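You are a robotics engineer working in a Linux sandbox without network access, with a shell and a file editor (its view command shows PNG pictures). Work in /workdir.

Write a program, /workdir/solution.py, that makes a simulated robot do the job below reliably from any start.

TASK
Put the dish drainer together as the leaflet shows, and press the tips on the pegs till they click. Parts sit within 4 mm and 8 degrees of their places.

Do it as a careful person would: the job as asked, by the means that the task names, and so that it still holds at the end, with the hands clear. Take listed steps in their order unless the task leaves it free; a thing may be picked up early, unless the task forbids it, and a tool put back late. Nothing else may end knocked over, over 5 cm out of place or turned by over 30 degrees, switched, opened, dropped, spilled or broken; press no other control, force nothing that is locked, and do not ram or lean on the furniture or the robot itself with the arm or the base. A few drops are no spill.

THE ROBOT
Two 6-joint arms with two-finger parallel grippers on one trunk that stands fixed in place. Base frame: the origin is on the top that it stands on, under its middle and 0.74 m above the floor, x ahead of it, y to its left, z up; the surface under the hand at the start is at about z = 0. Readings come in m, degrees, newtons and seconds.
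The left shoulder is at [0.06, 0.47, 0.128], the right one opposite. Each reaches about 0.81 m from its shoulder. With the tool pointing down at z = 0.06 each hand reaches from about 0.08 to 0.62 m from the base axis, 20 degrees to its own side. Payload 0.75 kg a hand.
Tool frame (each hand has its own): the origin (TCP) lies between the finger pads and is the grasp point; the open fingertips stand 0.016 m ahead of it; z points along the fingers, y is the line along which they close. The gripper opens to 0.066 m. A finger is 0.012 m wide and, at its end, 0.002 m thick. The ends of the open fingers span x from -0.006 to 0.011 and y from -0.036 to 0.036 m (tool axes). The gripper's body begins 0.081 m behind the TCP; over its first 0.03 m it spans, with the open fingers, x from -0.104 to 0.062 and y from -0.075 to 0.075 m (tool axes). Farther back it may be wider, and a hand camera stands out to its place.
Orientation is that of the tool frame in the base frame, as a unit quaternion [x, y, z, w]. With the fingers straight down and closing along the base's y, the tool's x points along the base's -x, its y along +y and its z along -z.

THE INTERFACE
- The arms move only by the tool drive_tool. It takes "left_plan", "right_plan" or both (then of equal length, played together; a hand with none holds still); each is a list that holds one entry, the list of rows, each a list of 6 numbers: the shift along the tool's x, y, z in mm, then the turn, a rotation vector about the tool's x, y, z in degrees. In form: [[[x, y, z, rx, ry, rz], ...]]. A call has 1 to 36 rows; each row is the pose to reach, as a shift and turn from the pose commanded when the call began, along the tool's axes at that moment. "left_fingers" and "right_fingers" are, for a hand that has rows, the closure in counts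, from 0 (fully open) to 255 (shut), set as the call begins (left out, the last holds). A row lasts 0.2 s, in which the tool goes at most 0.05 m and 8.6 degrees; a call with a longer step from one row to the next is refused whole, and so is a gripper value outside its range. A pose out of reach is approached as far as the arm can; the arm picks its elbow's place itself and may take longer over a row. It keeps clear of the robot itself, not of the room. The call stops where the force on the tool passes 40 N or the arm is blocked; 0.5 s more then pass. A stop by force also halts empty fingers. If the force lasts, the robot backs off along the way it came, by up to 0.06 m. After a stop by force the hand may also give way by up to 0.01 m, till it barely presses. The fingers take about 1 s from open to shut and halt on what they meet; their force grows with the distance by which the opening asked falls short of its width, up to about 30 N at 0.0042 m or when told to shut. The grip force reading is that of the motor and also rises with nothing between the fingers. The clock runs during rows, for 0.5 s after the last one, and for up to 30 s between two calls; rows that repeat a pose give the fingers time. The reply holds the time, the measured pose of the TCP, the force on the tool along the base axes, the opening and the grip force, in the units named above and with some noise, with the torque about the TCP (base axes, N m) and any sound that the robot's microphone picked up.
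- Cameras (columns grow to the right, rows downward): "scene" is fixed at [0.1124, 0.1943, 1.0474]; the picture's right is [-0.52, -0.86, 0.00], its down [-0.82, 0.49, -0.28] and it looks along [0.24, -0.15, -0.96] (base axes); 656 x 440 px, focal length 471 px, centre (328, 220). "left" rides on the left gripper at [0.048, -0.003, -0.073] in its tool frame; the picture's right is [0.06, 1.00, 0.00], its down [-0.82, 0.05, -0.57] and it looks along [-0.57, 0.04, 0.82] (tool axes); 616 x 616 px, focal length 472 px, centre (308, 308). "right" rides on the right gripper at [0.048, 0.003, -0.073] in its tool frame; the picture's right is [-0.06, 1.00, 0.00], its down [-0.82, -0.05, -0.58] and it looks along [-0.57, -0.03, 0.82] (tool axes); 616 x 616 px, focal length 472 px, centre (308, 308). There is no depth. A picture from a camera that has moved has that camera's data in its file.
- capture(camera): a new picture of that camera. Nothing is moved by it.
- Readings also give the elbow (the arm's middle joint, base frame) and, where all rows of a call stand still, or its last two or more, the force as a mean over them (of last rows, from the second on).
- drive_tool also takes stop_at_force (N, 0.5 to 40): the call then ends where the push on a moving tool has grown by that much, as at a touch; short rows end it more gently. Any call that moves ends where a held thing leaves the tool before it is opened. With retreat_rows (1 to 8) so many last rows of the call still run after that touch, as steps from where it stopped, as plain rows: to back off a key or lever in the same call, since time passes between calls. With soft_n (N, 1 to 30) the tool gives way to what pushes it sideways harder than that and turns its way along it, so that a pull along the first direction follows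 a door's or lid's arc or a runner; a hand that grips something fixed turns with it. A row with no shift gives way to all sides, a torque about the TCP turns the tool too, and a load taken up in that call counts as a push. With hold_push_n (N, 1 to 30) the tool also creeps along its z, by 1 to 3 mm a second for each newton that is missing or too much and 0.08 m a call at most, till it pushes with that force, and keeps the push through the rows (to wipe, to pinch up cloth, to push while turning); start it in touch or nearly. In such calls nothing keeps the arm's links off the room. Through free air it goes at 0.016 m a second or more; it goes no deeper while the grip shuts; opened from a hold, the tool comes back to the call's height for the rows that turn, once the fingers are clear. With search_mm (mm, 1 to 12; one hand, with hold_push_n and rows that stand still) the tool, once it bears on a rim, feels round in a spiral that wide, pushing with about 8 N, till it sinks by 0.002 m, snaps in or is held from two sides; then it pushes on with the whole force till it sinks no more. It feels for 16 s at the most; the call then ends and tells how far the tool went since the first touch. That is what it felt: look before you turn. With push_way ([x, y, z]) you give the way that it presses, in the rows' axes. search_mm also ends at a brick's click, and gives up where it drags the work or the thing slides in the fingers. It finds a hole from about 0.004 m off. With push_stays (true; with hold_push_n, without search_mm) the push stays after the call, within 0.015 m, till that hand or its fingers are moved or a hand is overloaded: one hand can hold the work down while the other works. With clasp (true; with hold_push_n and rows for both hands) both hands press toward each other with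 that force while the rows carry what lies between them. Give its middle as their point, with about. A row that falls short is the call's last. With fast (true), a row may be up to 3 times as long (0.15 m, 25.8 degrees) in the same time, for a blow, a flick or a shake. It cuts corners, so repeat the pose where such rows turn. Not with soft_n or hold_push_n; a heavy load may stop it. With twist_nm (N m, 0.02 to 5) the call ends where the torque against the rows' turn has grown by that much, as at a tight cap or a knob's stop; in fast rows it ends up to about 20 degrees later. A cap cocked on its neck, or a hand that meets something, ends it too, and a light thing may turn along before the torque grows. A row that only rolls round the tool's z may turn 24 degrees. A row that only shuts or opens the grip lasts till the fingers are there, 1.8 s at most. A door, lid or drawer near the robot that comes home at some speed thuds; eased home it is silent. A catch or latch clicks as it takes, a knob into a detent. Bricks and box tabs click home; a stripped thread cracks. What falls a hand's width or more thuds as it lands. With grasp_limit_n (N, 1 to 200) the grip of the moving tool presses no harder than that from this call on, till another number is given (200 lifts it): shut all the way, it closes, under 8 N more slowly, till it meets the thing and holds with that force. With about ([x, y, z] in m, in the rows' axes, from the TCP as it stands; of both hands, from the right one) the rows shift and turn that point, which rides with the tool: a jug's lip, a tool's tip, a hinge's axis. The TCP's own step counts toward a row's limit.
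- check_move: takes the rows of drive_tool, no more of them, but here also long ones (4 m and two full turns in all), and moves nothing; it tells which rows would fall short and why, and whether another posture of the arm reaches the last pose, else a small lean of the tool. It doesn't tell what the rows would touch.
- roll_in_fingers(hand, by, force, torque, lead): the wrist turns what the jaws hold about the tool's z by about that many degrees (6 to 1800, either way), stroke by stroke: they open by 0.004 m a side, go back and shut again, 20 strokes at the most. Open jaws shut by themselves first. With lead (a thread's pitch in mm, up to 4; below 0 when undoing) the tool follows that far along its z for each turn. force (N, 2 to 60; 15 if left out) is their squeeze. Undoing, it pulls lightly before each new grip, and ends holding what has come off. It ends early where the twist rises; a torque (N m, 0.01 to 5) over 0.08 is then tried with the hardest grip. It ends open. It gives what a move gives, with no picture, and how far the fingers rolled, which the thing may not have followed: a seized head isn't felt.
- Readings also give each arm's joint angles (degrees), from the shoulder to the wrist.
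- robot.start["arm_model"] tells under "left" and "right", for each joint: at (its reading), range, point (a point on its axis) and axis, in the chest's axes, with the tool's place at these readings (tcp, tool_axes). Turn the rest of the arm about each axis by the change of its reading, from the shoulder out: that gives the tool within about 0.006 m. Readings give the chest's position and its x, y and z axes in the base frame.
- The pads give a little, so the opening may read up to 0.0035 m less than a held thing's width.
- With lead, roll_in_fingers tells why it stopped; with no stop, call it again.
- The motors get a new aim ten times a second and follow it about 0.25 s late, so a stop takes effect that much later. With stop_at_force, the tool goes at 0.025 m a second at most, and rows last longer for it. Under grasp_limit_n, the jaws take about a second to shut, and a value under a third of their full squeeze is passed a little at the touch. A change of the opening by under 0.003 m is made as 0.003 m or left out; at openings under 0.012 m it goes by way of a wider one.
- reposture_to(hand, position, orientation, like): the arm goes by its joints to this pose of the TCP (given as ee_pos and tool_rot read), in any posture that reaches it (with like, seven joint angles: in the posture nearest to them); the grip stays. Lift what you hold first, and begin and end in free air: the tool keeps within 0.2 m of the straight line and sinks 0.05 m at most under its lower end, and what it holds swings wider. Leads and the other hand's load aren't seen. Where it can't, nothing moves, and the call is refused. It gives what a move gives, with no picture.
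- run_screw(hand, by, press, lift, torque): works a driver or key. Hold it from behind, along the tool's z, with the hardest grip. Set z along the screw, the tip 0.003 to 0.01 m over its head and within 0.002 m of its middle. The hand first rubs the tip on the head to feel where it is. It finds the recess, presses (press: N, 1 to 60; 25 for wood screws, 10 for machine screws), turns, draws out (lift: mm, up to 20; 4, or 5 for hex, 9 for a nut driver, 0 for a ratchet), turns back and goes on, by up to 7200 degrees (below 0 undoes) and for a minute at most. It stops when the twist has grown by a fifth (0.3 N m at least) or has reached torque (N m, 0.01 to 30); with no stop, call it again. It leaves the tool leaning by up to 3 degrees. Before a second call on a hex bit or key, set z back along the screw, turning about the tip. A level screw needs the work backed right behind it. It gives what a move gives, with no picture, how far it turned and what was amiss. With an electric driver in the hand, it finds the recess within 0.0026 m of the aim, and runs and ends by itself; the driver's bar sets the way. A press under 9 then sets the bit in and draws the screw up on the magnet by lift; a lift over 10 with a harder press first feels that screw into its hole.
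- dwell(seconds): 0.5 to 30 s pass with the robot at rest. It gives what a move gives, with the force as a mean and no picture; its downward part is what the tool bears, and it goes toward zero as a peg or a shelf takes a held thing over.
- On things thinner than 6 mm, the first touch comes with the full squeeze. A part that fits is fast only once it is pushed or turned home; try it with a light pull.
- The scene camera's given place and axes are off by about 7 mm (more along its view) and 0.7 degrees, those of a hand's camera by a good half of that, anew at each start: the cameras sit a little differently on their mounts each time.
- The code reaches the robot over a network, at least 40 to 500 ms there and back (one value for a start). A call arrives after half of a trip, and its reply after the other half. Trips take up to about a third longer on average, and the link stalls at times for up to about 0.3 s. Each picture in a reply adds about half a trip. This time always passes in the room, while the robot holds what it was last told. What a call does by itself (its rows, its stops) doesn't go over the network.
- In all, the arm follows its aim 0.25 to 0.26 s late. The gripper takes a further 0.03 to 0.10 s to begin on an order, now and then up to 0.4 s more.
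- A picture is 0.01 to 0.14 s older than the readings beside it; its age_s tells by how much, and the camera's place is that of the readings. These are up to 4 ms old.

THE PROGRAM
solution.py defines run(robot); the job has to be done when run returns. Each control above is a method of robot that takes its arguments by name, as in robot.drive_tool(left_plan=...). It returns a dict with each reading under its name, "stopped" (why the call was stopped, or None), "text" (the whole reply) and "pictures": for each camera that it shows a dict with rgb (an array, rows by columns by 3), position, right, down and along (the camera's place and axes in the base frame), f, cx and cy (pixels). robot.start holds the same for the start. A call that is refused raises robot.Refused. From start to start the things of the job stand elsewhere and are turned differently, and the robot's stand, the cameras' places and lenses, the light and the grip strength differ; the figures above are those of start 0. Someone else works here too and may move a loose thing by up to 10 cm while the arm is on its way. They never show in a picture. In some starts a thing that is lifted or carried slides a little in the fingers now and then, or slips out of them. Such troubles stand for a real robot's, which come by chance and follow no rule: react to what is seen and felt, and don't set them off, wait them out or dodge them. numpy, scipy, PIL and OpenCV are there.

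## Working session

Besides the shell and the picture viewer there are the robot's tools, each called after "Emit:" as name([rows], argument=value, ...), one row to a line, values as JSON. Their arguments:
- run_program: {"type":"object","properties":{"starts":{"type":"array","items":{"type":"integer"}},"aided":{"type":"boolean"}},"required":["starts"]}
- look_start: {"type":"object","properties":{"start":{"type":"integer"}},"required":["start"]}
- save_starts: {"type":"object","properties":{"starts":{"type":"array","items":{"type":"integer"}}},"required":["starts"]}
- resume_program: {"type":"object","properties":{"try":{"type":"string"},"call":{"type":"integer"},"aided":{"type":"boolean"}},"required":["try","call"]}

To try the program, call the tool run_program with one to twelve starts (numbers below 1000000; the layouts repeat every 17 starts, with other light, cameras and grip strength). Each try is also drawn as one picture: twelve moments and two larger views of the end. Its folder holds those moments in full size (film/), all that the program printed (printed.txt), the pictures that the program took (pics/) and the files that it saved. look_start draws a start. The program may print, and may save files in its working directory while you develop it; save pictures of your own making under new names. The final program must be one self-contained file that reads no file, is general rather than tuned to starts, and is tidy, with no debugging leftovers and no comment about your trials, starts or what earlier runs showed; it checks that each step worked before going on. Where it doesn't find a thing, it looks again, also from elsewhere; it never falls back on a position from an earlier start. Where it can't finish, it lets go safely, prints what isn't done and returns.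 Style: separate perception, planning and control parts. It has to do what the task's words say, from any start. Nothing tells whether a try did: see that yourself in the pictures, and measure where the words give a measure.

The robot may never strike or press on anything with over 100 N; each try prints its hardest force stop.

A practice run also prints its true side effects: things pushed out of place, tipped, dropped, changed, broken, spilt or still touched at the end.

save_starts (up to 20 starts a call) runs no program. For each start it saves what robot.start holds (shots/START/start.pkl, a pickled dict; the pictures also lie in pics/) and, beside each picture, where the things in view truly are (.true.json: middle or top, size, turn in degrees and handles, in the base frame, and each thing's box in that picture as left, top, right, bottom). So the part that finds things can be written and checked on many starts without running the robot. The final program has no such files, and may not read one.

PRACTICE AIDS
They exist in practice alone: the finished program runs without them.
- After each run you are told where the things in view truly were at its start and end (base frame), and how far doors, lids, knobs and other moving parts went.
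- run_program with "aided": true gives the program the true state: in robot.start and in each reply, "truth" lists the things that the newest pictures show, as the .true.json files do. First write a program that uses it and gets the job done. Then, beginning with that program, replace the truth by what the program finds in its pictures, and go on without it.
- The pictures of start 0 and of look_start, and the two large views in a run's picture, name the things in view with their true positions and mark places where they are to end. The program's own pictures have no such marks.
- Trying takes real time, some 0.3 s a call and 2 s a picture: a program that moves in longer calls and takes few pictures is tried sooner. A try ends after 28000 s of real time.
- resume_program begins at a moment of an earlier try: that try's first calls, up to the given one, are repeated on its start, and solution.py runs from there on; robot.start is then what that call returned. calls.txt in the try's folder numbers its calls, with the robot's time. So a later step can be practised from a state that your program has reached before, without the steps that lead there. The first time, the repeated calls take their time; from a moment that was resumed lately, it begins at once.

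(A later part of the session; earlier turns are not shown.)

```bash
cd /workdir; sed -n 961,1480p solution.py
```

```text
                 spread((1.5, 0.5, 0.5), (1.5, 0.5, 0.5)))

    def listen(self, reply):
        sounds = [line for line in reply['text'].splitlines() if 'heard' in line]
        self.clicks += any('snap' in sound or 'click' in sound for sound in sounds)

    def read(self, reply):
        self.listen(reply)
        for side in SIDES:
            T = pose(reply[f'{side}_ee_pos'], Rotation.from_quat(reply[f'{side}_tool_rot']).as_matrix())
            self.note_tool(side, T)
            self.gaps[side] = reply[f'{side}_finger_gap']

    def note_tool(self, side, T):
        q = self.linkages[side].solve(T)
        travel = np.abs(q - self.belief.angles[side]).max()
        self.belief.loosen(side, np.diag(JOINT_DRIFT ** 2) * travel)
        self.belief.angles[side] = q

    def add(self, name, kind, parent, local, covariance):
        self.kinds[name] = kind
        self.belief.put(name, parent, local, covariance)

    def chain(self, name):
        """The thing after all that it sits in."""
        return self.chain(self.belief.parent[name]) + [name] if name in self.kinds else []

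    def depth(self, name):
        return DEPTHS.get(self.kinds.get(self.belief.parent[name]), 0) * MM

    def lose(self, name):
        self.belief.attach(name, None)
        self.lost.add(name)
        self.last_seen[name] = self.pose(name)

    def is_mirage(self, name):
        """Whether a part was found again in a place where the hand has since missed it twice."""
        near = [place for place in self.misses if np.linalg.norm(self.middle(name) - place) < 0.025]
        return name in self.last_seen and len(near) > 1

    def known(self):
        return [name for name in self.kinds if (self.lost - set(self.hinted)).isdisjoint(self.chain(name))]

    def standing(self, without=None):
        """The known things that no hand carries, but for one thing and what sits in it."""
        return [name for name in self.known()
                if without not in self.chain(name) and not self.holder(self.chain(name)[0])]

    def of_kind(self, kind):
        return [name for name in self.kinds if self.kinds[name] == kind]

    def children(self, parent):
        return [name for name in self.kinds if self.belief.parent[name] == parent]

    def pose(self, name):
        return self.belief.pose(name)

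    def middle(self, name):
        return apply(self.pose(name), SHAPES[self.kinds[name]].middle)

    def shape(self, name):
        kind, parent = self.kinds[name], self.belief.parent[name]
        if kind == 'tip' and parent in SIDES:
            return tip_shape(float(np.clip(round(self.gaps[parent] / MM + 0.8, 1), 16, TIP_WIDTH)))
        return SHAPES[kind]

    def load(self, side):
        return next(iter(self.children(side)), None)

    def holder(self, name):
        return self.belief.parent[name] if self.belief.parent[name] in SIDES else None

    def room_round(self, name, T):
        """The least gap to the other known things that a thing would have at this pose."""
        balls = BODIES[self.kinds[name]].balls()
        return min([BODIES[self.kinds[thing]].gaps(moved(inverse(self.pose(thing)) @ T, balls)).min()
                    for thing in self.standing(name)], default=1.0)

    def arm_bodies(self, side, q):
        frames = self.linkages[side].frames(q)
        return [(UPPER_ARM, frames[1]), (FOREARM, frames[2]), (PALM, frames[-1] @ Linkage.FLANGE)]

    def fixed_bodies(self):
        return [(TRUNK, np.eye(4))] + [(SHOULDER_STAND, pose(linkage.shoulder)) for linkage in self.linkages.values()]

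    def arm_shapes(self, side):
        fingers = [(FINGER_SHAPES[s], self.pose(side) @ pose((0, s * self.gaps[side] / 2, 0))) for s in (1, -1)]
        return fingers + [(ROBOT_SHAPES[body], T) for body, T in self.arm_bodies(side, self.belief.joints(side))]

    def robot_shapes(self, camera):
        arms = [item for side in SIDES if side != camera for item in self.arm_shapes(side)]
        return arms + [(ROBOT_SHAPES[body], T) for body, T in self.fixed_bodies()]

    def covers(self, camera, name=None):
        """All that may hide the named thing from a camera, as shapes with their poses in the room."""
        things = [(SHAPES[self.kinds[thing]], self.pose(thing)) for thing in self.known() if thing != name]
        return things + self.robot_shapes(camera)

    def block_fingers(self, lens, side):
        mount, doubt = self.belief.expect(side, f'{side} camera')
        margin = 4 + 1.5 * lens.f * np.sqrt(np.diag(doubt)[:3].max()) / 0.09
        for s in (1, -1):
            rings = apply(inverse(mount), finger_rings(self.gaps[side], s) * MM)
            for k in range(len(rings) - 1):
                lens.block(rings[k:k + 2].reshape(-1, 3), margin)

    def lens(self, side):
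        f, centre, size = self.lenses[side]
        lens = Lens(f, centre, np.zeros(size, np.uint8), UP)
        self.block_fingers(lens, side)
        return lens

    def develop(self, camera, picture):
        """Makes a picture the current one: the belief's 'picture' is then its camera's frame."""
        shot = Shot(picture)
        shot.camera = camera
        swung = np.eye(4) if camera in SIDES else inverse(self.mounts[camera]) @ shot.given
        self.belief.put('picture', f'{camera} camera', swung, spread(0.3, 0.06))
        if camera in SIDES:
            self.note_tool(camera, shot.given @ inverse(self.mounts[camera]))
            self.block_fingers(shot, camera)
        else:
            back = inverse(self.pose('picture'))
            for shape, T in self.robot_shapes(camera):
                for loft in shape.lofts:
                    shot.block(apply(back @ T, loft.vertices), 5)
        return shot

    def covers_in(self, shot, name=None):
        back = inverse(self.pose('picture'))
        return [(shape, back @ T) for shape, T in self.covers(shot.camera, name)]

    def unexplained(self, shot, name):
        """The picture without the arms' feet, the leaflet's print and the edges of the other known things."""
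        shot, back = copy.copy(shot), inverse(self.pose('picture'))
        shot.blocked, shot.fields = shot.blocked.copy(), {}
        for linkage in self.linkages.values():
            Q = apply(back @ pose(linkage.shoulder), SHOULDER_FOOT.corners)
            shot.block(Q, 0.02 * shot.f / max(np.median(Q[:, 2]), 0.2))
        for thing in self.standing(name):
            shape, M = self.shape(thing), back @ self.pose(thing)
            i = shape.edges(M, shot.up)[0]
            Q = apply(M, shape.points[i, None] + shape.tangents[i, None] * shape.span[i, None, None] * [[-0.5], [0.5]])
            Q = Q[shot.frames(Q).any(1) & (Q[..., 2] > 0.02).all(1)]
            if thing == 'leaflet':
                shot.block(apply(M, shape.vertices), 2)
            if len(Q):
                margin = 1 + 1.5 * MM * shot.f / np.median(Q[..., 2])
                cv2.polylines(shot.blocked, shot.project(Q).round().astype(np.int32), False, 1, int(2 * margin) + 1)
        return shot

    def match(self, shot, name, slack=0.0):
        M, covariance = self.belief.expect('picture', name)
        return locate(shot, self.shape(name), M, covariance + slack, self.covers_in(shot, name))

    def slack(self, name):
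        """How far a thing may have shifted unnoticed, for where it is."""
        parent, turning = self.belief.parent[name], freedom(self.kinds[name])
        if parent in SIDES:
            return spread(3, 6 * turning, inverse(self.belief.local[name])[:3, 3])
        if parent is None:
            return flat_spread(6, 3 * turning[2]) if lean_of(self.pose(name)) < 1 else spread(4, 4 * turning)
        return spread((1.0, 0.8, 0.3) if name in ('cup', 'divider') else (0.4, 0.4, 0.1), 1.8 * turning, (0, 0, 0.01))

    def leeway(self, name):
        """Where to look for a thing that isn't quite where it was. A held part may have slid down."""
        slide = np.r_[self.pose(name)[2, :3], 0, 0, 0] * 8 * MM * (self.holder(name) is not None)
        return self.slack(name) + np.outer(slide, slide)

    def set_down(self, name, parent, local):
        """Notes that a part was let go in a seat."""
        self.belief.put(name, parent, local, np.zeros((6, 6)))
        self.belief.loosen(name, self.slack(name))

    def ground(self, name):
        """A fallen part that seems to reach down to about the table touches it."""
        T, vertices = self.pose(name), SHAPES[self.kinds[name]].vertices
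        heights = apply(T, vertices)[:, 2]
        low = heights < heights.min() + 1.2 * MM
        if heights.min() < 0.005:
            rise = np.r_[T[2, :3], np.cross(vertices[low].mean(0), T[2, :3])] / (0.5 * MM)
            self.belief.learn(None, name, Match(T, np.outer(rise, rise), -rise * heights[low].mean() / (0.5 * MM)))

    def misfit(self, name, place):
        """How far a part is from a pose in the room: its middle in m, and in degrees."""
        T, middle = inverse(place) @ self.pose(name), SHAPES[self.kinds[name]].middle
        twist = 0 if self.kinds[name] in ROUND else abs((yaw_of(T) + 90) % 180 - 90)
        return np.linalg.norm(apply(T, middle) - middle), np.hypot(lean_of(T), twist)

    def see(self, shot, name, least=LEAST_SCORE):
        """Measures a thing where it is expected, or near. Gives its score: 0 if it isn't there, None if out of view."""
        match = self.match(shot, name)
        if match.seen < 60 or match.share < 0.12:
            return None
        if match.score < GOOD_SCORE or match.strain > 18:
            wider = self.match(shot, name, self.leeway(name))
            gain = wider.score * min(1.0, wider.seen / match.seen) - match.score + (0.08 if match.strain > 18 else 0)
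            if gain > 0.05 + 20 / match.seen and wider.score > least + 0.05 and wider.strain < 25:
                self.belief.loosen(name, self.leeway(name))
                match = wider
        if match.score < least or match.strain > 30:
            return 0.0 if match.share > 0.35 else None
        self.belief.learn('picture', name, match)
        return match.score

    def see_chain(self, shot, name, least=LEAST_SCORE):
        """Measures what a thing sits in, then the thing."""
        return [self.see(shot, thing, least) for thing in self.chain(name)][-1]

    def may_be_reversed(self, name):
        if name in self.haunts:
            return self.kinds[name] in FLIPS
        return name in ('base', 'peg holder') and name not in self.last_seen

    def choose_way_round(self, shot, name):
        """Of a thing that looks much the same from both ends, takes the way round that fits better."""
        fits, flip = [], FLIPS[self.kinds[name]]
        for turned in (np.eye(4), flip):
            before = self.belief.state()
            self.belief.attach(name, None, turned)
            self.see(shot, name)
            fits.append(sum(self.match(shot, thing).evidence for thing in [name] + self.children(name)))
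            self.belief.restore(before)
        lead = self.hinted[name] + fits[0] - fits[1]
        if lead < 0:
            self.belief.attach(name, None, flip)
        self.hinted[name] = abs(lead)

    def tallness(self, shot, hoop):
        """How much better a hoop fits as a tall one than as a low one."""
        M, covariance = self.belief.expect('picture', hoop)
        covers = self.covers_in(shot, hoop)
        tall, low = (locate(shot, SHAPES[kind], M, covariance, covers).score for kind in ('tall hoop', 'low hoop'))
        return tall - low


# ======================================================================================
# Perception 4: searching a picture for things whose place isn't known.
# ======================================================================================

WORK_AREA = np.array([[0.02, -0.66], [0.78, 0.62]])
HINT_SCORE = 0.32
GRAIN = {'leaflet': 0.014, 'base': 0.011, 'hoop holder': 0.008, 'peg holder': 0.008, 'cup': 0.0045,
         'tall hoop': 0.005, 'low hoop': 0.005, 'divider': 0.006, 'peg': 0.004, 'tip': 0.004}


class Rest:
    """A way for a thing to rest on a level face, and the yaws (degrees) that then look different."""

    def __init__(self, kind, tilt=np.eye(4), yaws=(0, 360)):
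        shape = SHAPES[kind]
        self.kind, self.pose = kind, raised(tilt, -apply(tilt, shape.vertices)[:, 2].min())
        self.middle = apply(self.pose, shape.middle)
        self.yaw_step = 1.3 * GRAIN[kind] / shape.reach * (yaws[1] > yaws[0])
        self.yaws = np.arange(*np.radians(yaws), self.yaw_step) if self.yaw_step else np.zeros(1)

    def at(self, places, yaws):
        """Poses with the middle at each of the places, for each of the yaws."""
        T = np.repeat(about(2, yaws) @ pose(-self.middle) @ self.pose, len(places), 0)
        T[:, :3, 3] += np.tile(places, (len(yaws), 1))
        return T

    def behind(self, T, eye):
        """The resting pose that looks from the eye as the pose T does."""
        ray = apply(T, SHAPES[self.kind].middle) - eye
        place = eye + ray * (self.middle[2] - eye[2]) / ray[2]
        return self.at([place], np.radians([yaw_of(T @ inverse(self.pose))]))[0]


# The first of each kind's rests is the one that it has if nothing has upset it.
RESTS = {
    'leaflet': [Rest('leaflet', yaws=(-135, -45))], 'base': [Rest('base')],
    'hoop holder': [Rest('hoop holder', yaws=(0, 180))], 'peg holder': [Rest('peg holder')],
    'cup': [Rest('cup', yaws=(0, 180)), Rest('cup', spin('y', 90)), Rest('cup', spin('x', 90)),
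            Rest('cup', spin('x', 180), (0, 180))],
    'tip': [Rest('tip', yaws=(0, 0)), Rest('tip', spin('y', 90)), Rest('tip', spin('y', 180), (0, 0))],
    'tall hoop': [Rest('tall hoop', spin('y', 90))], 'low hoop': [Rest('low hoop', spin('y', 90))],
    'peg': [Rest('peg', spin('y', 90.7))], 'divider': [Rest('divider', spin('x', 90))],
}
# A part that has fallen may also lean on something.
LEANS = {kind: [Rest(kind, spin(axis, degrees)) for degrees in (12, 38, 64, 116, 142, 168)]
         for kind, axis in (('tall hoop', 'y'), ('low hoop', 'y'), ('peg', 'y'), ('divider', 'x'))}


def grid_over(area, step, z):
    x, y = np.meshgrid(*[np.arange(low, high, step) for low, high in area.T])
    return np.c_[x.ravel(), y.ravel(), np.full(x.size, z)]


def area_round(places, margin):
    return np.clip([np.min(places, 0)[:2] - margin, np.max(places, 0)[:2] + margin], *WORK_AREA)


def in_plain_view(world, shot, points):
    Q = apply(inverse(world.pose('picture')), points)
    shown = shot.shows(Q)
    for shape, M in world.covers_in(shot):
        shown[shown] = ~shape.hides(M, Q[shown])
    return shown


def sweep(world, shot, rest, places, most):
    """The likeliest poses of a thing that rests in a given way, with its middle at one of the places."""
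    shape, back, grain = SHAPES[rest.kind], inverse(world.pose('picture')), GRAIN[rest.kind]
    sectors = np.array_split(rest.yaws, int(np.ceil(np.ptp(rest.yaws) / 0.5)) or 1)
    tiles = np.unique(np.floor(unit(apply(back, places))[:, :2] / 0.25), axis=0, return_inverse=True)[1].ravel()
    merits, poses = [np.zeros(0)], [np.zeros((0, 4, 4))]
    for near in (places[tiles == tile] for tile in np.unique(tiles)):
        for sector in sectors:
            M = back @ rest.at(near.mean(0, keepdims=True), sector.mean(keepdims=True))[0]
            edges = Edges(shot, shape, M, most=70, whole=True)
            if len(edges) >= 6:
                T = rest.at(near, sector)
                merit = edges.scan(back @ T, max(1.3, grain * shot.f / apply(M, shape.middle)[2]))
                best = np.argsort(-merit)[:60]
                merits.append(merit[best])
                poses.append(T[best])
    merits, poses, chosen = np.concatenate(merits), np.concatenate(poses), []
    corners = poses[:, :3, :3] @ shape.vertices[::len(shape.vertices) // 8].T + poses[:, :3, 3:]
    while len(chosen) < most and len(merits) and np.isfinite(merits.max()):
        best = merits.argmax()
        chosen.append(poses[best])
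        merits[np.linalg.norm(corners - corners[best], axis=1).max(1) < 4 * grain] = -np.inf
    return chosen


def levels_under(world, places):
    """About how high a fallen part would lie at each of the places."""
    inside = [(np.abs(apply(inverse(world.pose(name)), places)[:, :2]) < BODIES[name].high[:2]).all(1)
              for name in ('base', *HOLDERS) if name in world.known()]
    return np.where(np.any(inside, 0), 0.022, 0.0)


def doubt_about_middle(kind, T, shift_mm, turn_degrees):
    """The covariance of a pose from its standard deviations along the room's axes."""
    carry = np.r_[1, 1, 1, freedom(kind)][:, None] * adjoint(pose(SHAPES[kind].middle, T[:3, :3].T))
    return carry @ spread(shift_mm, turn_degrees) @ carry.T


def sightings(world, shot, rest, area, fallen):
    """(match, pose in the room) for the likeliest places of a thing in a picture."""
    shape, grain, camera = SHAPES[rest.kind], GRAIN[rest.kind], world.pose('picture')
    back = inverse(camera)
    places = grid_over(area, 1.3 * grain, rest.middle[2])
    places[:, 2] += fallen * levels_under(world, places)
    places = places[shot.frames(apply(back, places)) if shape.reach > 0.15 else in_plain_view(world, shot, places)]
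    if not len(places):
        return []
    doubt = np.sqrt(np.diag(world.belief.expect(None, 'picture')[1]))
    tilt, depth = np.degrees(doubt[3:].max()) + 7 * fallen, doubt[:3].max() / MM + 6 * fallen
    near = (grain / MM * 0.8, grain / MM * 0.8, depth + 0.3), (tilt, tilt, np.degrees(0.6 * rest.yaw_step) + 0.01)
    covers, found = world.covers_in(shot), []
    for T in sweep(world, shot, rest, places, 5 if fallen else 8):
        match = locate(shot, shape, back @ T, doubt_about_middle(rest.kind, T, *near), covers, 1)
        found.append((match, camera @ match.M if fallen else rest.behind(camera @ match.M, camera[:3, 3])))
    return found


def spot(world, shot, name, area, ruled_out=()):
    """Searches a picture for a lost thing, and puts it where it is likeliest. True if there is such a place."""
    kind, fallen = world.kinds[name], name in world.haunts
    world.hinted.pop(name, None)
    rests = RESTS[kind][:1]
    if fallen:
        shot, rests = world.unexplained(shot, name), RESTS[kind] + LEANS.get(kind, []) * (shot.camera in SIDES)
    found = [sighting for rest in rests for sighting in sightings(world, shot, rest, area, fallen)]
    for match, T in sorted(found, key=lambda item: -item[0].evidence):
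        if match.score < HINT_SCORE or match.share < 0.35 or world.room_round(name, T) < (-0.012 if fallen else -0.005):
            continue
        middle = apply(T, SHAPES[kind].middle)
        if any(kind == wrong and np.linalg.norm(middle - place) < 0.02 for wrong, place in ruled_out):
            continue
        if not fallen and name in world.last_seen and T[:3, 0] @ world.last_seen[name][:3, 0] < 0:
            T = T @ spin('z', 180)
        doubt = flat_spread(15, 0 if kind in ROUND else 5) + spread(2, 0.5) * (kind == 'leaflet')
        world.add(name, kind, None, T, doubt_about_middle(kind, T, 10, (8, 8, 5)) if fallen else doubt)
        world.hinted[name] = 0.0
        return True
    return False


# ======================================================================================
# Planning 1: room for the arm, routes through free air and places to look from.
# ======================================================================================

PALM_BALLS, FOREARM_BALLS, ELBOW_BALLS = PALM.balls(), FOREARM.balls(), Prism((-90, -42, -32), (30, 42, 72)).balls()
JOINT_REACH = np.array([0.55, 0.55, 0.5, 0.3, 0.3, 0.11])  # metres that the hand goes for each radian, at most
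FREE_AIR = 0.025
SIGHT = 0.55  # how far a hand's camera makes out the small parts
# The gap for a route to keep, and how fast that grows from the route's ends; the wider ones are tried first.
ROUTE_MARGINS = ((FREE_AIR, 0.15), (0.02, 0.05), (0.012, 0.02))
PARKING = np.radians([(waist, *fold, 0) for fold in ((-100, 85, 0, 90), (-133, 120, 0, 62))
                      for waist in (0, -15, 25, 50)])
UNSEEN = {'leaflet': UNSEEN_LEAFLET, **dict.fromkeys(('base', 'cup', *HOLDERS), UNSEEN_PARTS)}


def hand_body(gap):
    y = gap / 2 / MM
    return Body(Prism((-8, -y - 10, -10), (16, y + 10, 16)), Prism((-21, -y - 29, -74), (29, y + 29, -10)))


def stride(a, b):
    return np.linalg.norm((b - a) * JOINT_REACH, axis=-1)


class Planner:
    """Finds free postures and routes for one arm.

    mishaps: the postures in which the part under way has met with a setback."""

    def __init__(self, world, side):
        self.world, self.side, self.linkage = world, side, world.linkages[side]
        self.random, self.mishaps = np.random.default_rng(SIDES.index(side)), []

    def room(self, q):
        return self.linkage.room(q - self.world.belief.offsets[self.side])

    def obstacles(self, without=None):
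        """Bodies with their poses: the room, where lost things may stand, and the things that no hand holds."""
        world = self.world
        unseen = {UNSEEN[world.kinds[name]] for name in world.lost if world.kinds[name] in UNSEEN}
        return [(body, np.eye(4)) for body in (BEYOND_TABLE, *unseen)] + [
            (BODIES[world.kinds[name]], world.pose(name)) for name in world.standing(without)]

    def other_arm_at(self, q):
        world, side = self.world, other(self.side)
        return world.arm_bodies(side, q) + [(hand_body(world.gaps[side]), world.linkages[side].tool(q))]

    def other_arm(self):
        """The other arm with its hand and load, as it stands and in the postures that it has claimed."""
        world, side = self.world, other(self.side)
        bodies, load = [], world.load(side)
        for q in [world.belief.joints(side), *world.claims[side]]:
            bodies += self.other_arm_at(q)
            if load:
                bodies.append((BODIES[world.kinds[load]], world.linkages[side].tool(q) @ world.belief.local[load]))
        return bodies

    def load_balls(self):
        name = self.world.load(self.side)
        if name is None:
            return np.zeros((0, 4))
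        body = BODIES[self.world.kinds[name]]
        return moved(self.world.belief.local[name], Prism(body.low / MM, body.high / MM).balls(0.005))

    def clearance(self, q, obstacles, gap=None, load=np.zeros((0, 4)), robot=()):
        """The least gap between this arm and anything else, for each row of joint angles.

        The robot's own parts count as nearer than they are, since it keeps its distance from itself."""
        frames = self.linkage.frames(q)
        tool = frames[-1] @ Linkage.FLANGE
        fingers = finger_balls(self.world.gaps[self.side] if gap is None else gap)
        bulk = moved(tool, np.vstack([PALM_BALLS, fingers[::9], load]))
        balls = np.concatenate([moved(tool, np.vstack([fingers, PALM_BALLS + [0, 0, 0, 0.004], load])),
                                moved(frames[2], FOREARM_BALLS), moved(frames[1], ELBOW_BALLS)], 1)
        least = (balls[..., 2] - balls[..., 3]).min(1)
        for body, T in obstacles:
            least = np.minimum(least, body.gaps(moved(inverse(T), balls)).min(1))
        for body, T in robot:
            least = np.minimum(least, body.gaps(moved(inverse(T), balls), 0.09).min(1) - 0.02)
        for body, T in self.world.fixed_bodies():
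            least = np.minimum(least, body.gaps(moved(inverse(T), bulk), 0.09).min(1) - 0.02)
        least = np.minimum(least, UPPER_ARM.gaps(moved(np.linalg.inv(frames[1]), bulk), 0.11).min(1) - 0.04)
        far_from_wrist = np.linalg.norm(bulk[0, :, :3] - frames[2][0, :3, 3], axis=1) > 0.095
        folded = FOREARM.gaps(moved(np.linalg.inv(frames[2]), bulk[:, far_from_wrist])).min(1)
        return np.minimum(least, np.where(folded < 0.008, folded - 0.008, 1.0))

    def route(self, goal, heed_other=True):
        """Corners of a way by the joints from where the arm is to the goal, or None."""
        start = self.world.belief.joints(self.side)
        obstacles, load, robot = self.obstacles(), self.load_balls(), self.other_arm() if heed_other else ()
        ends = self.clearance(np.array([start, goal]), obstacles, None, load, robot)
        if ends[1] < -0.008:
            return None

        def is_free(corners, air, slope):
            legs = [np.linspace(a, b, int(stride(a, b) / 0.014) + 2) for a, b in zip(corners, corners[1:])]
            q = np.vstack(legs)
            gone = np.r_[0, np.cumsum(stride(q[:-1], q[1:]))]
            needed = np.minimum(air, np.minimum(ends[0] + slope * gone, ends[1] + slope * (gone[-1] - gone))) - 0.002
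            return self.room(q).min() >= min(0, self.room(q[[0, -1]]).min()) and all(
                (self.clearance(q[k::4], obstacles, None, load, robot) > needed[k::4]).all()
                for k in range(min(4, len(q))))

        def lifted(q, degrees):
            return q - np.radians([0, degrees, 0, 0, 0, 0])

        def higher(q, height):
            p = self.linkage.solve(raised(self.linkage.tool(q), height))
            return p if self.room(p) > 0 and np.abs(p - q).max() < 1 else lifted(q, np.degrees(height / 0.55))
        heights = (0, 0.04, 0.09, 0.16)
        ways = [[start] + [higher(start, a)] * (a > 0) + [higher(goal, b)] * (b > 0) + [goal]
                for a in heights for b in heights]
        ways.sort(key=lambda way: sum(map(stride, way, way[1:])))
        for _ in range(90):
            a, b = higher(start, self.random.uniform(0, 0.2)), higher(goal, self.random.uniform(0, 0.2))
            detour = a + (b - a) * self.random.uniform(0, 1, 6) + self.random.normal([0, -0.35, 0.2, 0, 0, 0], 0.3)
            if self.room(detour) > 2:
                ways.append([start, a, detour, b, goal])
        return next((way[1:] for margins in ROUTE_MARGINS for way in ways if is_free(way, *margins)), None)

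    def parkings(self):
        """Postures out of the other arm's way."""
        return self.free_postures(PARKING * [1 if self.side == 'left' else -1, 1, 1, 1, 1, 1], len(PARKING), False)

    def parkings_that_show(self, cells, worth):
        """The same, those first that hide the least from the scene camera."""
        back = inverse(self.world.pose('scene camera'))
        Q, postures = apply(back, cells), self.parkings()
        hidden = [np.any([ROBOT_SHAPES[body].hides(back @ T, Q) for body, T in self.world.arm_bodies(self.side, q)], 0)
                  for q in postures]
        travel = stride(self.world.belief.joints(self.side), postures)
        return postures[np.argsort(hidden @ worth / worth.sum() + 0.03 * travel)]

    def cameras(self, q):
        return self.linkage.tool(q) @ self.world.belief.local[f'{self.side} camera']

    def view_postures(self, target, distances, elevations, count=2500):
        """Joint angles from which the camera has a point in the clear upper part of its picture, the nearest first."""
        azimuth, roll = self.random.uniform(-np.pi, np.pi, (2, count))
```

```bash
cd /workdir; sed -n 1481,1980p solution.py
```

```text
        elevation = np.radians(self.random.uniform(*elevations, count))
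        aim = about(2, azimuth) @ about(1, np.pi / 2 + elevation) @ about(2, roll)
        aim[:, :3, 3] = target - aim[:, :3, 2] * self.random.uniform(*distances, (count, 1))
        pitch = -9 if self.world.gaps[self.side] > 0.05 else -21
        tool = aim @ spin('x', pitch) @ inverse(self.world.belief.local[f'{self.side} camera'])
        q, here = self.linkage.solve(tool), self.world.belief.joints(self.side)
        elsewhere = np.linalg.norm(aim[:, :3, 3] - self.cameras(here)[:3, 3], axis=1) > 0.08
        q = q[elsewhere & (self.room(q) > 5)]
        return q[np.argsort(stride(here, q))]

    def free_postures(self, q, most, heed_other):
        """Of many postures, the first ones that stand in free air."""
        obstacles, robot, free = self.obstacles(), self.other_arm() if heed_other else (), np.zeros((0, 6))
        for k in range(0, len(q), 80):
            gaps = self.clearance(q[k:k + 80], obstacles, None, self.load_balls(), robot)
            free = np.r_[free, q[k:k + 80][gaps > FREE_AIR + 0.005]]
            if len(free) >= most:
                break
        return free[:most]

    def views_over(self, cells, worth, heed_other):
        """Postures for overlooking the table, those first that show the most of what is worth seeing."""
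        targets = cells[self.random.choice(len(cells), 1500, p=worth ** 2 / (worth @ worth))]
        q = self.view_postures(targets, (0.26, 0.4), (45, 88), len(targets))
        lens, gains = self.world.lens(self.side), []
        for camera in self.cameras(q):
            Q = apply(inverse(camera), cells)
            gains.append(worth @ (lens.shows(Q) * np.clip((SIGHT - np.linalg.norm(Q, axis=1)) / 0.15, 0, 1)))
        return self.free_postures(q[np.argsort(gains)[::-1]], 4, heed_other)

    def views_of(self, name, doubt, heed_other, distances=(0.17, 0.3), elevations=(25, 75)):
        """Postures for measuring a thing whose pose has this covariance, the most telling first."""
        world, side = self.world, self.side
        shape, T, lens = SHAPES[world.kinds[name]], world.pose(name), world.lens(side)
        q = self.free_postures(self.view_postures(apply(T, shape.middle), distances, elevations), 60, heed_other)
        here, covers, rated = world.belief.joints(side), world.covers(side, name), []
        for posture in [*q[:8], *q[8::5]]:
            back = inverse(self.cameras(posture))
            lens.up = back[:3, 2]
            edges = Edges(lens, shape, back @ T, [(cover, back @ place) for cover, place in covers], 120)
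            if len(edges) >= 8:
                J = edges.linear(back @ T)[2]
                left = np.linalg.inv(np.linalg.inv(doubt) + J.T @ (J * edges.length[:, None]) / EDGE_RUN)
                error = np.sqrt(np.diag(left) @ np.r_[1, 1, 0.3, np.full(3, 0.04 ** 2)])
                rated.append((np.log(error) + 0.5 * stride(here, posture), posture))
        return [posture for _, posture in sorted(rated, key=lambda item: item[0])]


# ======================================================================================
# Planning 2: how to hold a part so that it can be taken where it is and put where it belongs.
# ======================================================================================

FINGERS_DOWN = pose(rotation=np.diag([-1.0, 1.0, -1.0]))
BACK_OFF = 0.05   # the hand comes in along its fingers from this far
HOVER = 0.021     # a part is carried in and out this far over the rim that it has to clear
TOLERANCE = (0.004, 7)  # how near to its seat a part has to be, in m and degrees
EASY_COST, STOPOVER_COST, HANDOVER_COST, MISHAP_COST = 6.0, 2.0, 2.0, 0.7
LAST_RESORT = 4.0  # the cost of a grasp for a part that has fallen into a tight spot
STOPOVER_AREA = np.array([[0.12, -0.3], [0.54, 0.3]])
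HANDOVER_SPACE = np.array([[0.25, -0.15, 0.2], [0.45, 0.15, 0.28]])


class Grasp:
    """A tool pose in a part's frame, and the part's width between the pads. low: the part's top stays free."""

    def __init__(self, tool, width, cost=0.0, low=False):
        self.tool, self.width, self.cost, self.low = tool, width, cost, low
        self.wide, self.ajar = min(FULL_GAP, width + (10 if cost >= LAST_RESORT else 18) * MM), width + 8 * MM


def pinch(point, width, yaw=0.0, pitch=0.0, roll=0.0, depth=8.0, cost=0.0, low=False):
    """The grasp whose pads meet at a point, depth ahead of the TCP; all in mm and degrees."""
    tool = (pose(np.array(point) * MM) @ spin('z', yaw) @ FINGERS_DOWN @ spin('x', roll) @ spin('y', pitch)
            @ pose((-PAD_X, 0, -depth * MM)))
    return Grasp(tool, width * MM, cost, low)


PITCHES, FROM_ASIDE = range(-70, 71, 10), (-105, -90, -75, -60, 60, 75, 90, 105)


def hoop_grasps(height):
    leans, leg = np.arange(-50, 51, 12.5), (0, HOOP_HALF_SPAN)
    return ([pinch((0, 0, height - 3), 6, 90, pitch, roll, 2, (roll / 70) ** 2) for pitch in leans for roll in leans]
            + [pinch((*leg, z), 6, yaw, pitch, depth=13, cost=1, low=True)
               for z in (12, 28, 44) for yaw in (0, 180) for pitch in (-90, 90)]
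            + [pinch((*leg, z), 6, yaw, pitch, depth=13, cost=LAST_RESORT, low=z < height - 25)
               for z in range(5, height - 18, 15) for yaw in (0, 180) for pitch in FROM_ASIDE]
            + [pinch((0, y, height - 3), 6, 90, 0, roll, 13, LAST_RESORT) for y in (-16, 0, 16) for roll in (-90, 90)])


def grasps_along(width, yaw, depth):
    """Grasps from the side, all along a peg or the divider."""
    return [pinch((0, 0, z), width, yaw, pitch, depth=depth, cost=LAST_RESORT, low=z < 70)
            for z in range(8, 105, 16) for pitch in range(-135, 136, 15) if abs(pitch) > 30]


def peg_grasps():
    return ([pinch((0, 0, 92), 15, 0, pitch, depth=9) for pitch in PITCHES]
            + [pinch((0, 0, z), 16, 0, pitch, depth=10, cost=1, low=True) for z in (28, 40, 52) for pitch in FROM_ASIDE]
            + grasps_along(16, 0, 10))


def tip_grasps():
    return ([pinch((0, 0, 12), 20, 0, pitch, depth=9) for pitch in PITCHES]
            + [pinch((0, 0, 11), 20, 0, pitch, depth=10, cost=1) for pitch in (-135, -120, -90, 90, 120, 135)]
            + [pinch((0, 0, 11), 20, 0, pitch, depth=10, cost=LAST_RESORT) for pitch in range(-180, 180, 15)]
            + [pinch((0, 0, 11), 22, 0, 0, roll, 10, LAST_RESORT) for roll in (-90, 90)])


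def cup_grasps():
    return ([pinch((0, 0, 74), 52, 90, pitch) for pitch in PITCHES]
            + [pinch((0, 38.5, 80), 3, yaw, pitch, cost=1.5) for pitch in PITCHES for yaw in (0, 180)]
            + [pinch((0, y, 14), 52, 90, pitch, cost=1) for y in (-26, 26) for pitch in (-135, 135)]
            + [pinch((0, y, z), 52, 90, pitch, cost=LAST_RESORT)
               for y in (-28, 28) for z in (14, 44, 74) for pitch in FROM_ASIDE])


def divider_grasps():
    return ([pinch((0, 0, 101), 4, 0, pitch) for pitch in PITCHES]
            + [pinch((0, 0, 97), 44.5, 90, pitch, depth=10, cost=1.5) for pitch in PITCHES]
            + [pinch((0, 0, z), 44.5, 90, pitch, depth=depth, cost=depth / 10, low=True)
               for z in (25, 38, 50) for pitch in FROM_ASIDE for depth in (8, 14)]
            + grasps_along(44.5, 90, 14))


GRASPS = {'tall hoop': hoop_grasps(108), 'low hoop': hoop_grasps(71), 'cup': cup_grasps(),
          'divider': divider_grasps(), 'peg': peg_grasps(), 'tip': tip_grasps()}
SYMMETRIES = {kind: about(2, np.radians(np.arange(0, 360, 15 if kind in ROUND else 180))) for kind in GRASPS}


def present_grasp(world, side):
    return Grasp(inverse(world.belief.local[world.load(side)]), world.gaps[side] + 2 * MM, low=True)


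class Seat:
    """A place for a part: its pose on a parent (None: the room) and how deep it goes in. aloft: it stays in hand."""

    def __init__(self, parent, local, depth=0.0, aloft=False):
        self.parent, self.local, self.depth, self.aloft = parent, local, depth, aloft

    def pose(self, world):
        return world.pose(self.parent) @ self.local

    def holds(self, world, name, tolerance=TOLERANCE):
        return all(np.less(world.misfit(name, self.pose(world)), tolerance))


def present_seat(world, name):
    return Seat(world.belief.parent[name], world.belief.local[name], world.depth(name))


def stations(tool, depth):
    """Poses on the two ways to and from a grasp: straight up with the part, and along the fingers without it."""
    return ([raised(tool, height) for height in np.linspace(0, depth + HOVER, 4)]
            + [tool @ pose((0, 0, -back)) for back in np.linspace(0, BACK_OFF, 4)[1:]])


class Stance:
    """Rates one hand's poses at one end of a transfer, for each grasp and each turn of the part in itself.

    giver: the other arm's posture, if the part is taken from that hand."""

    def __init__(self, planner, name, grasps, seat, taking=False, giver=None):
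        world, kind, T = planner.world, planner.world.kinds[name], seat.pose(planner.world)
        self.planner, self.name, self.grasps, self.seat, self.taking = planner, name, grasps, seat, taking
        in_hand = world.load(planner.side) == name
        self.turns, self.obstacles = SYMMETRIES[kind], planner.obstacles(without=name)
        self.part = [] if in_hand else [(BODIES[kind], T)]
        self.robot = [] if giver is None else planner.other_arm_at(giver)
        self.least_gap = -2 * MM if lean_of(T) > 45 and giver is None else MM
        tools = T @ self.turns[None] @ np.array([grasp.tool for grasp in grasps])[:, None]
        self.q, self.rated = planner.linkage.solve(np.stack(stations(tools, seat.depth), 2)), {}
        room, lean = planner.room(self.q).min(2), np.degrees(np.arccos(np.clip(-tools[..., 2, 2], -1, 1)))
        possible = (room > 2) & (np.abs(self.q - self.q[:, :, :1]).max((2, 3)) < 0.9)
        if seat.aloft and not taking:
            possible &= np.array([grasp.low for grasp in grasps])[:, None]
        cost = ((np.maximum(22 - room, 0) / 12) ** 2 + (lean / 56) ** 2 + HANDOVER_COST * (giver is not None)
                + 0.1 * self.q[:, :, 0, 3] ** 2 + 0.03 * self.q[:, :, 0, 5] ** 2)
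        for mishap in planner.mishaps:
            cost += MISHAP_COST * np.exp(-(stride(self.q, mishap).min(2) / 0.06) ** 2)
        if in_hand:
            cost += 0.5 * stride(world.belief.joints(planner.side), self.q[:, :, 3])
        self.bound = np.where(possible, cost, np.inf)

    def best(self, g):
        """The least cost of a grasp here, with the turn and the posture that give it."""
        if g not in self.rated:
            order = np.argsort(self.bound[g])[:12]
            order = order[:max(1, np.isfinite(self.bound[g, order]).sum())]
            q, gap = self.q[g, order], self.grasps[g].wide if self.taking else self.grasps[g].ajar
            gaps = self.planner.clearance(q.reshape(-1, 6), self.obstacles, gap, robot=self.robot)
            gaps = gaps.reshape(len(order), -1).min(1)
            fits = self.planner.clearance(q[:, 0], self.part, gap) > self.least_gap - MM
            cost = self.bound[g, order] + (np.maximum(0.011 + self.least_gap - gaps, 0) / 0.006) ** 2
            cost = np.where(fits & (gaps > self.least_gap), cost, np.inf)
            self.rated[g] = cost.min(), self.turns[order[cost.argmin()]], q[cost.argmin(), 0]
        return self.rated[g]

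    def at(self, seat, taking=False, giver=None):
        return Stance(self.planner, self.name, self.grasps, seat, taking, giver)


class Hold(Stance):
    """The start of a transfer for a hand that has the part already."""

    def __init__(self, planner, name):
        self.planner, self.name, self.grasps = planner, name, [present_grasp(planner.world, planner.side)]
        self.bound, self.rated = np.zeros((1, 1)), {0: (0.0, np.eye(4), None)}


class Transfer:
    """One hand's way to take a part and bring it to a seat. turned: the part's turn in itself under the grasp."""

    def __init__(self, source, target, g):
        self.side, self.name, self.grasp, self.seat = source.planner.side, source.name, source.grasps[g], target.seat
        (taking, self.turned, _), (putting, _, self.posture) = source.best(g), target.best(g)
        self.cost = self.grasp.cost + taking + putting


def cheapest_transfer(source, target, limit):
    """The best transfer between two stances of one hand; None if none costs less than the limit."""
    own = np.array([grasp.cost for grasp in source.grasps]) + source.bound.min(1)
    bounds, best = own + target.bound.min(1), None
    for g in np.argsort(bounds):
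        if bounds[g] < limit and np.isfinite(source.best(g)[0]) and own[g] + target.best(g)[0] < limit:
            transfer = Transfer(source, target, g)
            if transfer.cost < limit:
                best, limit = transfer, transfer.cost
    return best


def free_spots(planner, name, rests):
    """Seats on the table, with room round them, in random order."""
    world, random = planner.world, planner.random
    for _ in range(400):
        rest = rests[random.integers(len(rests))]
        T = rest.at([(*random.uniform(*STOPOVER_AREA), rest.middle[2])], random.uniform(0, 2 * np.pi, 1))[0]
        if world.room_round(name, T) > 0.03:
            yield Seat(None, T)


def stopovers(planner, name):
    """Places for a new grasp: the cup and the tips are set on the table, other parts are held out."""
    kind, random = planner.world.kinds[name], planner.random
    if kind in ('cup', 'tip'):
        return free_spots(planner, name, RESTS[kind] if lean_of(planner.world.pose(name)) > 45 else RESTS[kind][:1])
    return (Seat(None, pose(random.uniform(*HANDOVER_SPACE), turn([*random.normal(0, 0.4, 2), 0]))
                 @ spin('z', random.uniform(0, 360)), aloft=True) for _ in range(400))


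def sources(planners, name):
    """For each hand, its stance for getting hold of a part where that is."""
    world = planners[0].world
    holder = world.holder(name)
    return [Hold(planner, name) if planner.side == holder else
            Stance(planner, name, GRASPS[world.kinds[name]], present_seat(world, name), True,
                   holder and world.belief.joints(holder)) for planner in planners]


def plan_transfer(planners, names, seat):
    """The next transfer for bringing one of the parts to a seat: straight there if that is easy, else to a stopover."""
    best, limit = None, np.inf
    for source in [source for name in names for source in sources(planners, name)]:
        best = cheapest_transfer(source, source.at(seat), limit) or best
        limit = best.cost if best else limit
    if limit < EASY_COST:
        return best
    name, limit = best.name if best else names[0], limit - STOPOVER_COST
    starts = sources(planners, name)
    ends = [Stance(planner, name, GRASPS[planner.world.kinds[name]], seat) for planner in planners]
    for count, stop in enumerate(stopovers(planners[0], name)):
        for start in starts:
            first = cheapest_transfer(start, start.at(stop), limit)
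            for end in ends if first else ():
                if not (stop.aloft and end.planner is start.planner):
                    second = cheapest_transfer(end.at(stop, True, first.posture if stop.aloft else None), end,
                                               limit - first.cost)
                    if second:
                        best, limit = first, first.cost + second.cost
        if limit < count / 8:
            break
    return best


def plan_setting_down(planners, name, seats=()):
    """A transfer to one of the seats, or else onto the table, where the part can be taken anew."""
    world = planners[0].world
    kind, starts = world.kinds[name], [start for start in sources(planners, name)
                                       if world.holder(name) in (None, start.planner.side)]
    table = [Seat(None, raised(spot.local, drop))
             for rests, drop in ((RESTS[kind], 0.002), ([Rest(kind)], 0.004), (RESTS[kind], 0.02))
             for spot in islice(free_spots(planners[0], name, rests), 30)]
    for seat, start in product([*seats, *table], starts):
        transfer = cheapest_transfer(start, start.at(seat), 4 * EASY_COST)
        if transfer:
            return transfer
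    raise Failed(f'no hand can set the {name} down in a free place', name)


# ======================================================================================
# Control 1: one arm. Postures are true joint angles; offsets, sag and friction are made up for here.
# ======================================================================================

FRICTION = np.radians([0.27, 0.21, 0.46, 0.1, 0.09, 0.29])  # how far each joint trails its aim
LOAD_FRICTION = np.array([0, 0.39, 0, 0, 0, 0])  # and how much farther, as a share of its sag
STIFFNESS = np.array([80.0, 265.0, 270.0, 35.0, 70.0, 15.0])  # N m for each radian
# How far each joint sags under the upper arm, the forearm and the hand when these stand out level.
SAG = np.radians([[0, 0, 0], [0.92, 0.69, 0.2], [0, 0.55, 0], [0, 0, 0.55], [0, 0, 0.41], [0, 0, 0]])
EMPTY_GAP = 1.2 * MM


class Arm:
    """Drives one arm and its fingers.

    aim: the commanded joint angles. bias: how far they lie from the readings, beyond sag and friction."""

    def __init__(self, robot, world, side):
        self.robot, self.world, self.side = robot, world, side
        self.linkage, self.planner = world.linkages[side], Planner(world, side)
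        self.reply, self.bias = robot.start, np.zeros(6)
        self.lose_aim()

    @property
    def joints(self):
        return self.world.belief.joints(self.side)

    @property
    def tool(self):
        return self.world.pose(self.side)

    @property
    def gap(self):
        return self.world.gaps[self.side]

    @property
    def force(self):
        return np.linalg.norm(self.reply[f'{self.side}_force'])

    def lose_aim(self):
        self.aim, self.aim_is_sure = self.world.belief.angles[self.side].copy(), False

    def call(self, control, **arguments):
        try:
            self.reply = control(**arguments)
        except self.robot.Refused as refusal:
            raise Failed(f'the {self.side} arm refused a move: {refusal}') from None
        self.world.read(self.reply)
        if self.reply['stopped'] or 'out of reach' in self.reply['text']:
            self.lose_aim()
            raise Failed(f'the {self.side} arm stopped: {self.reply["stopped"] or "out of reach"}')

    def restate_aim(self):
        """Rows count from the commanded pose, which no reading gives; this sets it outright."""
        T = self.linkage.tool(self.aim)
        self.call(self.robot.reposture_to, hand=self.side, position=T[:3, 3].tolist(),
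                  orientation=Rotation.from_matrix(T[:3, :3]).as_quat().tolist(),
                  like=list(self.reply[f'{self.side}_joint angles']))
        self.aim_is_sure = True

    def send(self, aims, **options):
        """Takes the command through these joint angles, with rows in between where a step is too long."""
        fine = [self.aim]
        for aim in aims:
            step = step_of(inverse(self.linkage.tool(fine[-1])) @ self.linkage.tool(aim))
            count = int(max(np.linalg.norm(step[:3]) / 0.042, np.linalg.norm(step[3:]) / np.radians(7.2))) + 1
            fine.extend(np.linspace(fine[-1], aim, count + 1)[1:])
        for k in range(1, len(fine), 20):
            back = inverse(self.linkage.tool(self.aim))
            steps = np.array([step_of(back @ T) for T in self.linkage.tool(np.array(fine[k:k + 20]))])
            rows = np.c_[steps[:, :3] / MM, np.degrees(steps[:, 3:])].round(3).tolist()
            self.aim = fine[k:k + 20][-1]
            self.call(self.robot.drive_tool, **{f'{self.side}_plan': [rows]}, **options)

    def sag(self, q):
        frames = self.linkage.frames(q)
        levers = np.cross(UP, [frames[k][:3, 0] for k in (1, 2, 5)])
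        return (SAG * (levers @ self.linkage.jacobian(q)[3:]).T).sum(1)

    def friction(self, q):
        return FRICTION + LOAD_FRICTION * np.abs(self.sag(q))

    def aim_for(self, q):
        return q - self.world.belief.offsets[self.side] - self.sag(q) + self.bias

    def follow(self, path, touching=False):
        """Goes through postures, one for each row. In free air, it learns from where it ends."""
        start, way, aims = self.joints, np.zeros(6), []
        for last, q in zip([start, *path], path):
            way = np.clip(way + (q - last) / np.radians(0.04), -1, 1)
            aims.append(self.aim_for(q) + self.friction(q) * way)
        self.send(aims + aims[-1:])
        if not touching:
            self.bias += (0.25 if self.aim_is_sure else 0.7) * (np.abs(way) == 1) * (path[-1] - self.joints)

    def leg(self, a, b, pace):
        """Rows from one posture to another by the joints, easing in and out."""
        T = self.linkage.tool(np.linspace(a, b, 21))
        length = np.linalg.norm(np.diff(T[:, :3, 3], axis=0), axis=1).max() * 20
        angle = np.linalg.norm(turn_vector(T[1:, :3, :3] @ T[:-1, :3, :3].transpose(0, 2, 1)), axis=1).max() * 20
        cruise = max(length / 0.036, angle / np.radians(6.6), 1e-6) / pace
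        count = int(np.ceil(cruise)) + (2 if cruise > 2 else 0)
        speed = np.minimum(1, np.minimum(np.arange(count) + 1, count - np.arange(count)) / 2)
        return list(a + (b - a) * (np.cumsum(speed) / speed.sum())[:, None])

    def travel(self, corners):
        corners, pace = [self.joints, *corners], 0.8 if self.world.load(self.side) else 1.0
        self.follow([q for a, b in zip(corners, corners[1:]) for q in self.leg(a, b, pace)])
        if not self.aim_is_sure:
            self.aim, self.bias = self.aim_for(corners[-1]) - self.bias, np.zeros(6)
            self.restate_aim()

    def line(self, start, goal, step):
        """Postures along the straight line between two poses of the tool."""
        change = step_of(inverse(start) @ goal)
        count = int(np.ceil(max(np.linalg.norm(change[:3]) / step, np.linalg.norm(change[3:]) / np.radians(3), 1e-6)))
        return list(self.linkage.solve(np.array([start @ motion(change * (k + 1) / count) for k in range(count)])))

    def slide(self, goal, step=0.01, touching=False):
        self.follow(self.line(self.tool, goal, step), touching)

    def retreat(self, pose_at):
        """Goes along a straight way, given by its poses from 0 to 1, as far as the nearest free air."""
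        q = self.linkage.solve(np.array([pose_at(share) for share in np.linspace(0, 1.5, 10)]))
        q = q[:max(1, np.argmin(np.r_[self.planner.room(q) > 0, False]))]
        gaps = self.planner.clearance(q, self.planner.obstacles(), None, self.planner.load_balls())
        best = np.argmax(np.minimum(gaps, 0.014))
        if best:
            self.slide(self.linkage.tool(q[best]), 0.008, touching=True)

    def miss(self, goal, point=(0, 0, 0)):
        return apply(self.tool, point) - apply(goal, point)

    def settle(self, goal, tolerance, point=(0, 0, 0), tries=5, touching=False):
        """Corrects until a point that rides with the tool is where the goal pose has it."""
        for _ in range(tries):
            twist = turn_vector(goal[:3, :3] @ self.tool[:3, :3].T)
            if np.linalg.norm(self.miss(goal, point) * [1, 1, 0.6]) < tolerance and np.linalg.norm(twist) < 0.015:
                return
            change = self.linkage.solve(goal) - self.joints
            change[np.abs(change) * JOINT_REACH < 0.35 * tolerance] = 0
            self.follow([self.joints + change], touching)

    def push(self, goal, force):
        """Holds the tool at a pose with this force (base axes) on what it touches."""
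        q = self.linkage.solve(goal)
        wind, friction = self.linkage.jacobian(q)[:3].T @ force / STIFFNESS, self.friction(q)
        self.send([self.aim_for(q) + wind + friction * np.tanh(wind / friction)] * 2)

    def set_gap(self, gap):
        counts = int(np.clip(round(255 * (1 - gap / FULL_GAP)), 0, 255))
        self.send([self.aim] * 2, **{f'{self.side}_fingers': counts})

    def unclasp(self):
        self.set_gap(self.gap + 10 * MM)

    def back_off(self):
        self.slide(self.tool @ pose((0, 0, -BACK_OFF)))


# ======================================================================================
# Control 2: the two arms together, and looking for things with them.
# ======================================================================================

SURE_SCORE = 0.33
CELLS = grid_over(WORK_AREA, 0.03, 0.025)


class Crew:
    """Moves the arms without getting in each other's way, and takes the pictures."""

    def __init__(self, robot, world):
        self.robot, self.world = robot, world
        self.arms = {side: Arm(robot, world, side) for side in SIDES}

    def look(self, camera):
        reply = self.robot.capture(camera=camera)
        self.world.listen(reply)
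        return self.world.develop(camera, reply['pictures'][camera])

    def feel(self):
        """Waits for all to come to rest, and notes which parts have left the fingers."""
        world, arm = self.world, self.arms['left']
        arm.call(self.robot.dwell, seconds=1.5)
        for side in SIDES:
            if world.load(side) and world.gaps[side] < EMPTY_GAP:
                world.lose(world.load(side))

    def may_shift(self, side):
        return not self.world.claims[side]

    def go(self, side, postures):
        """Moves to the first of the postures that has a free way; the other arm makes room if it must and may."""
        arm = self.arms[side]
        for goal in postures[:4]:
            corners = arm.planner.route(goal)
            if corners is None and self.may_shift(other(side)) and arm.planner.route(goal, False) is not None:
                self.park(other(side))
                corners = arm.planner.route(goal)
            if corners is not None:
                arm.travel(corners)
```

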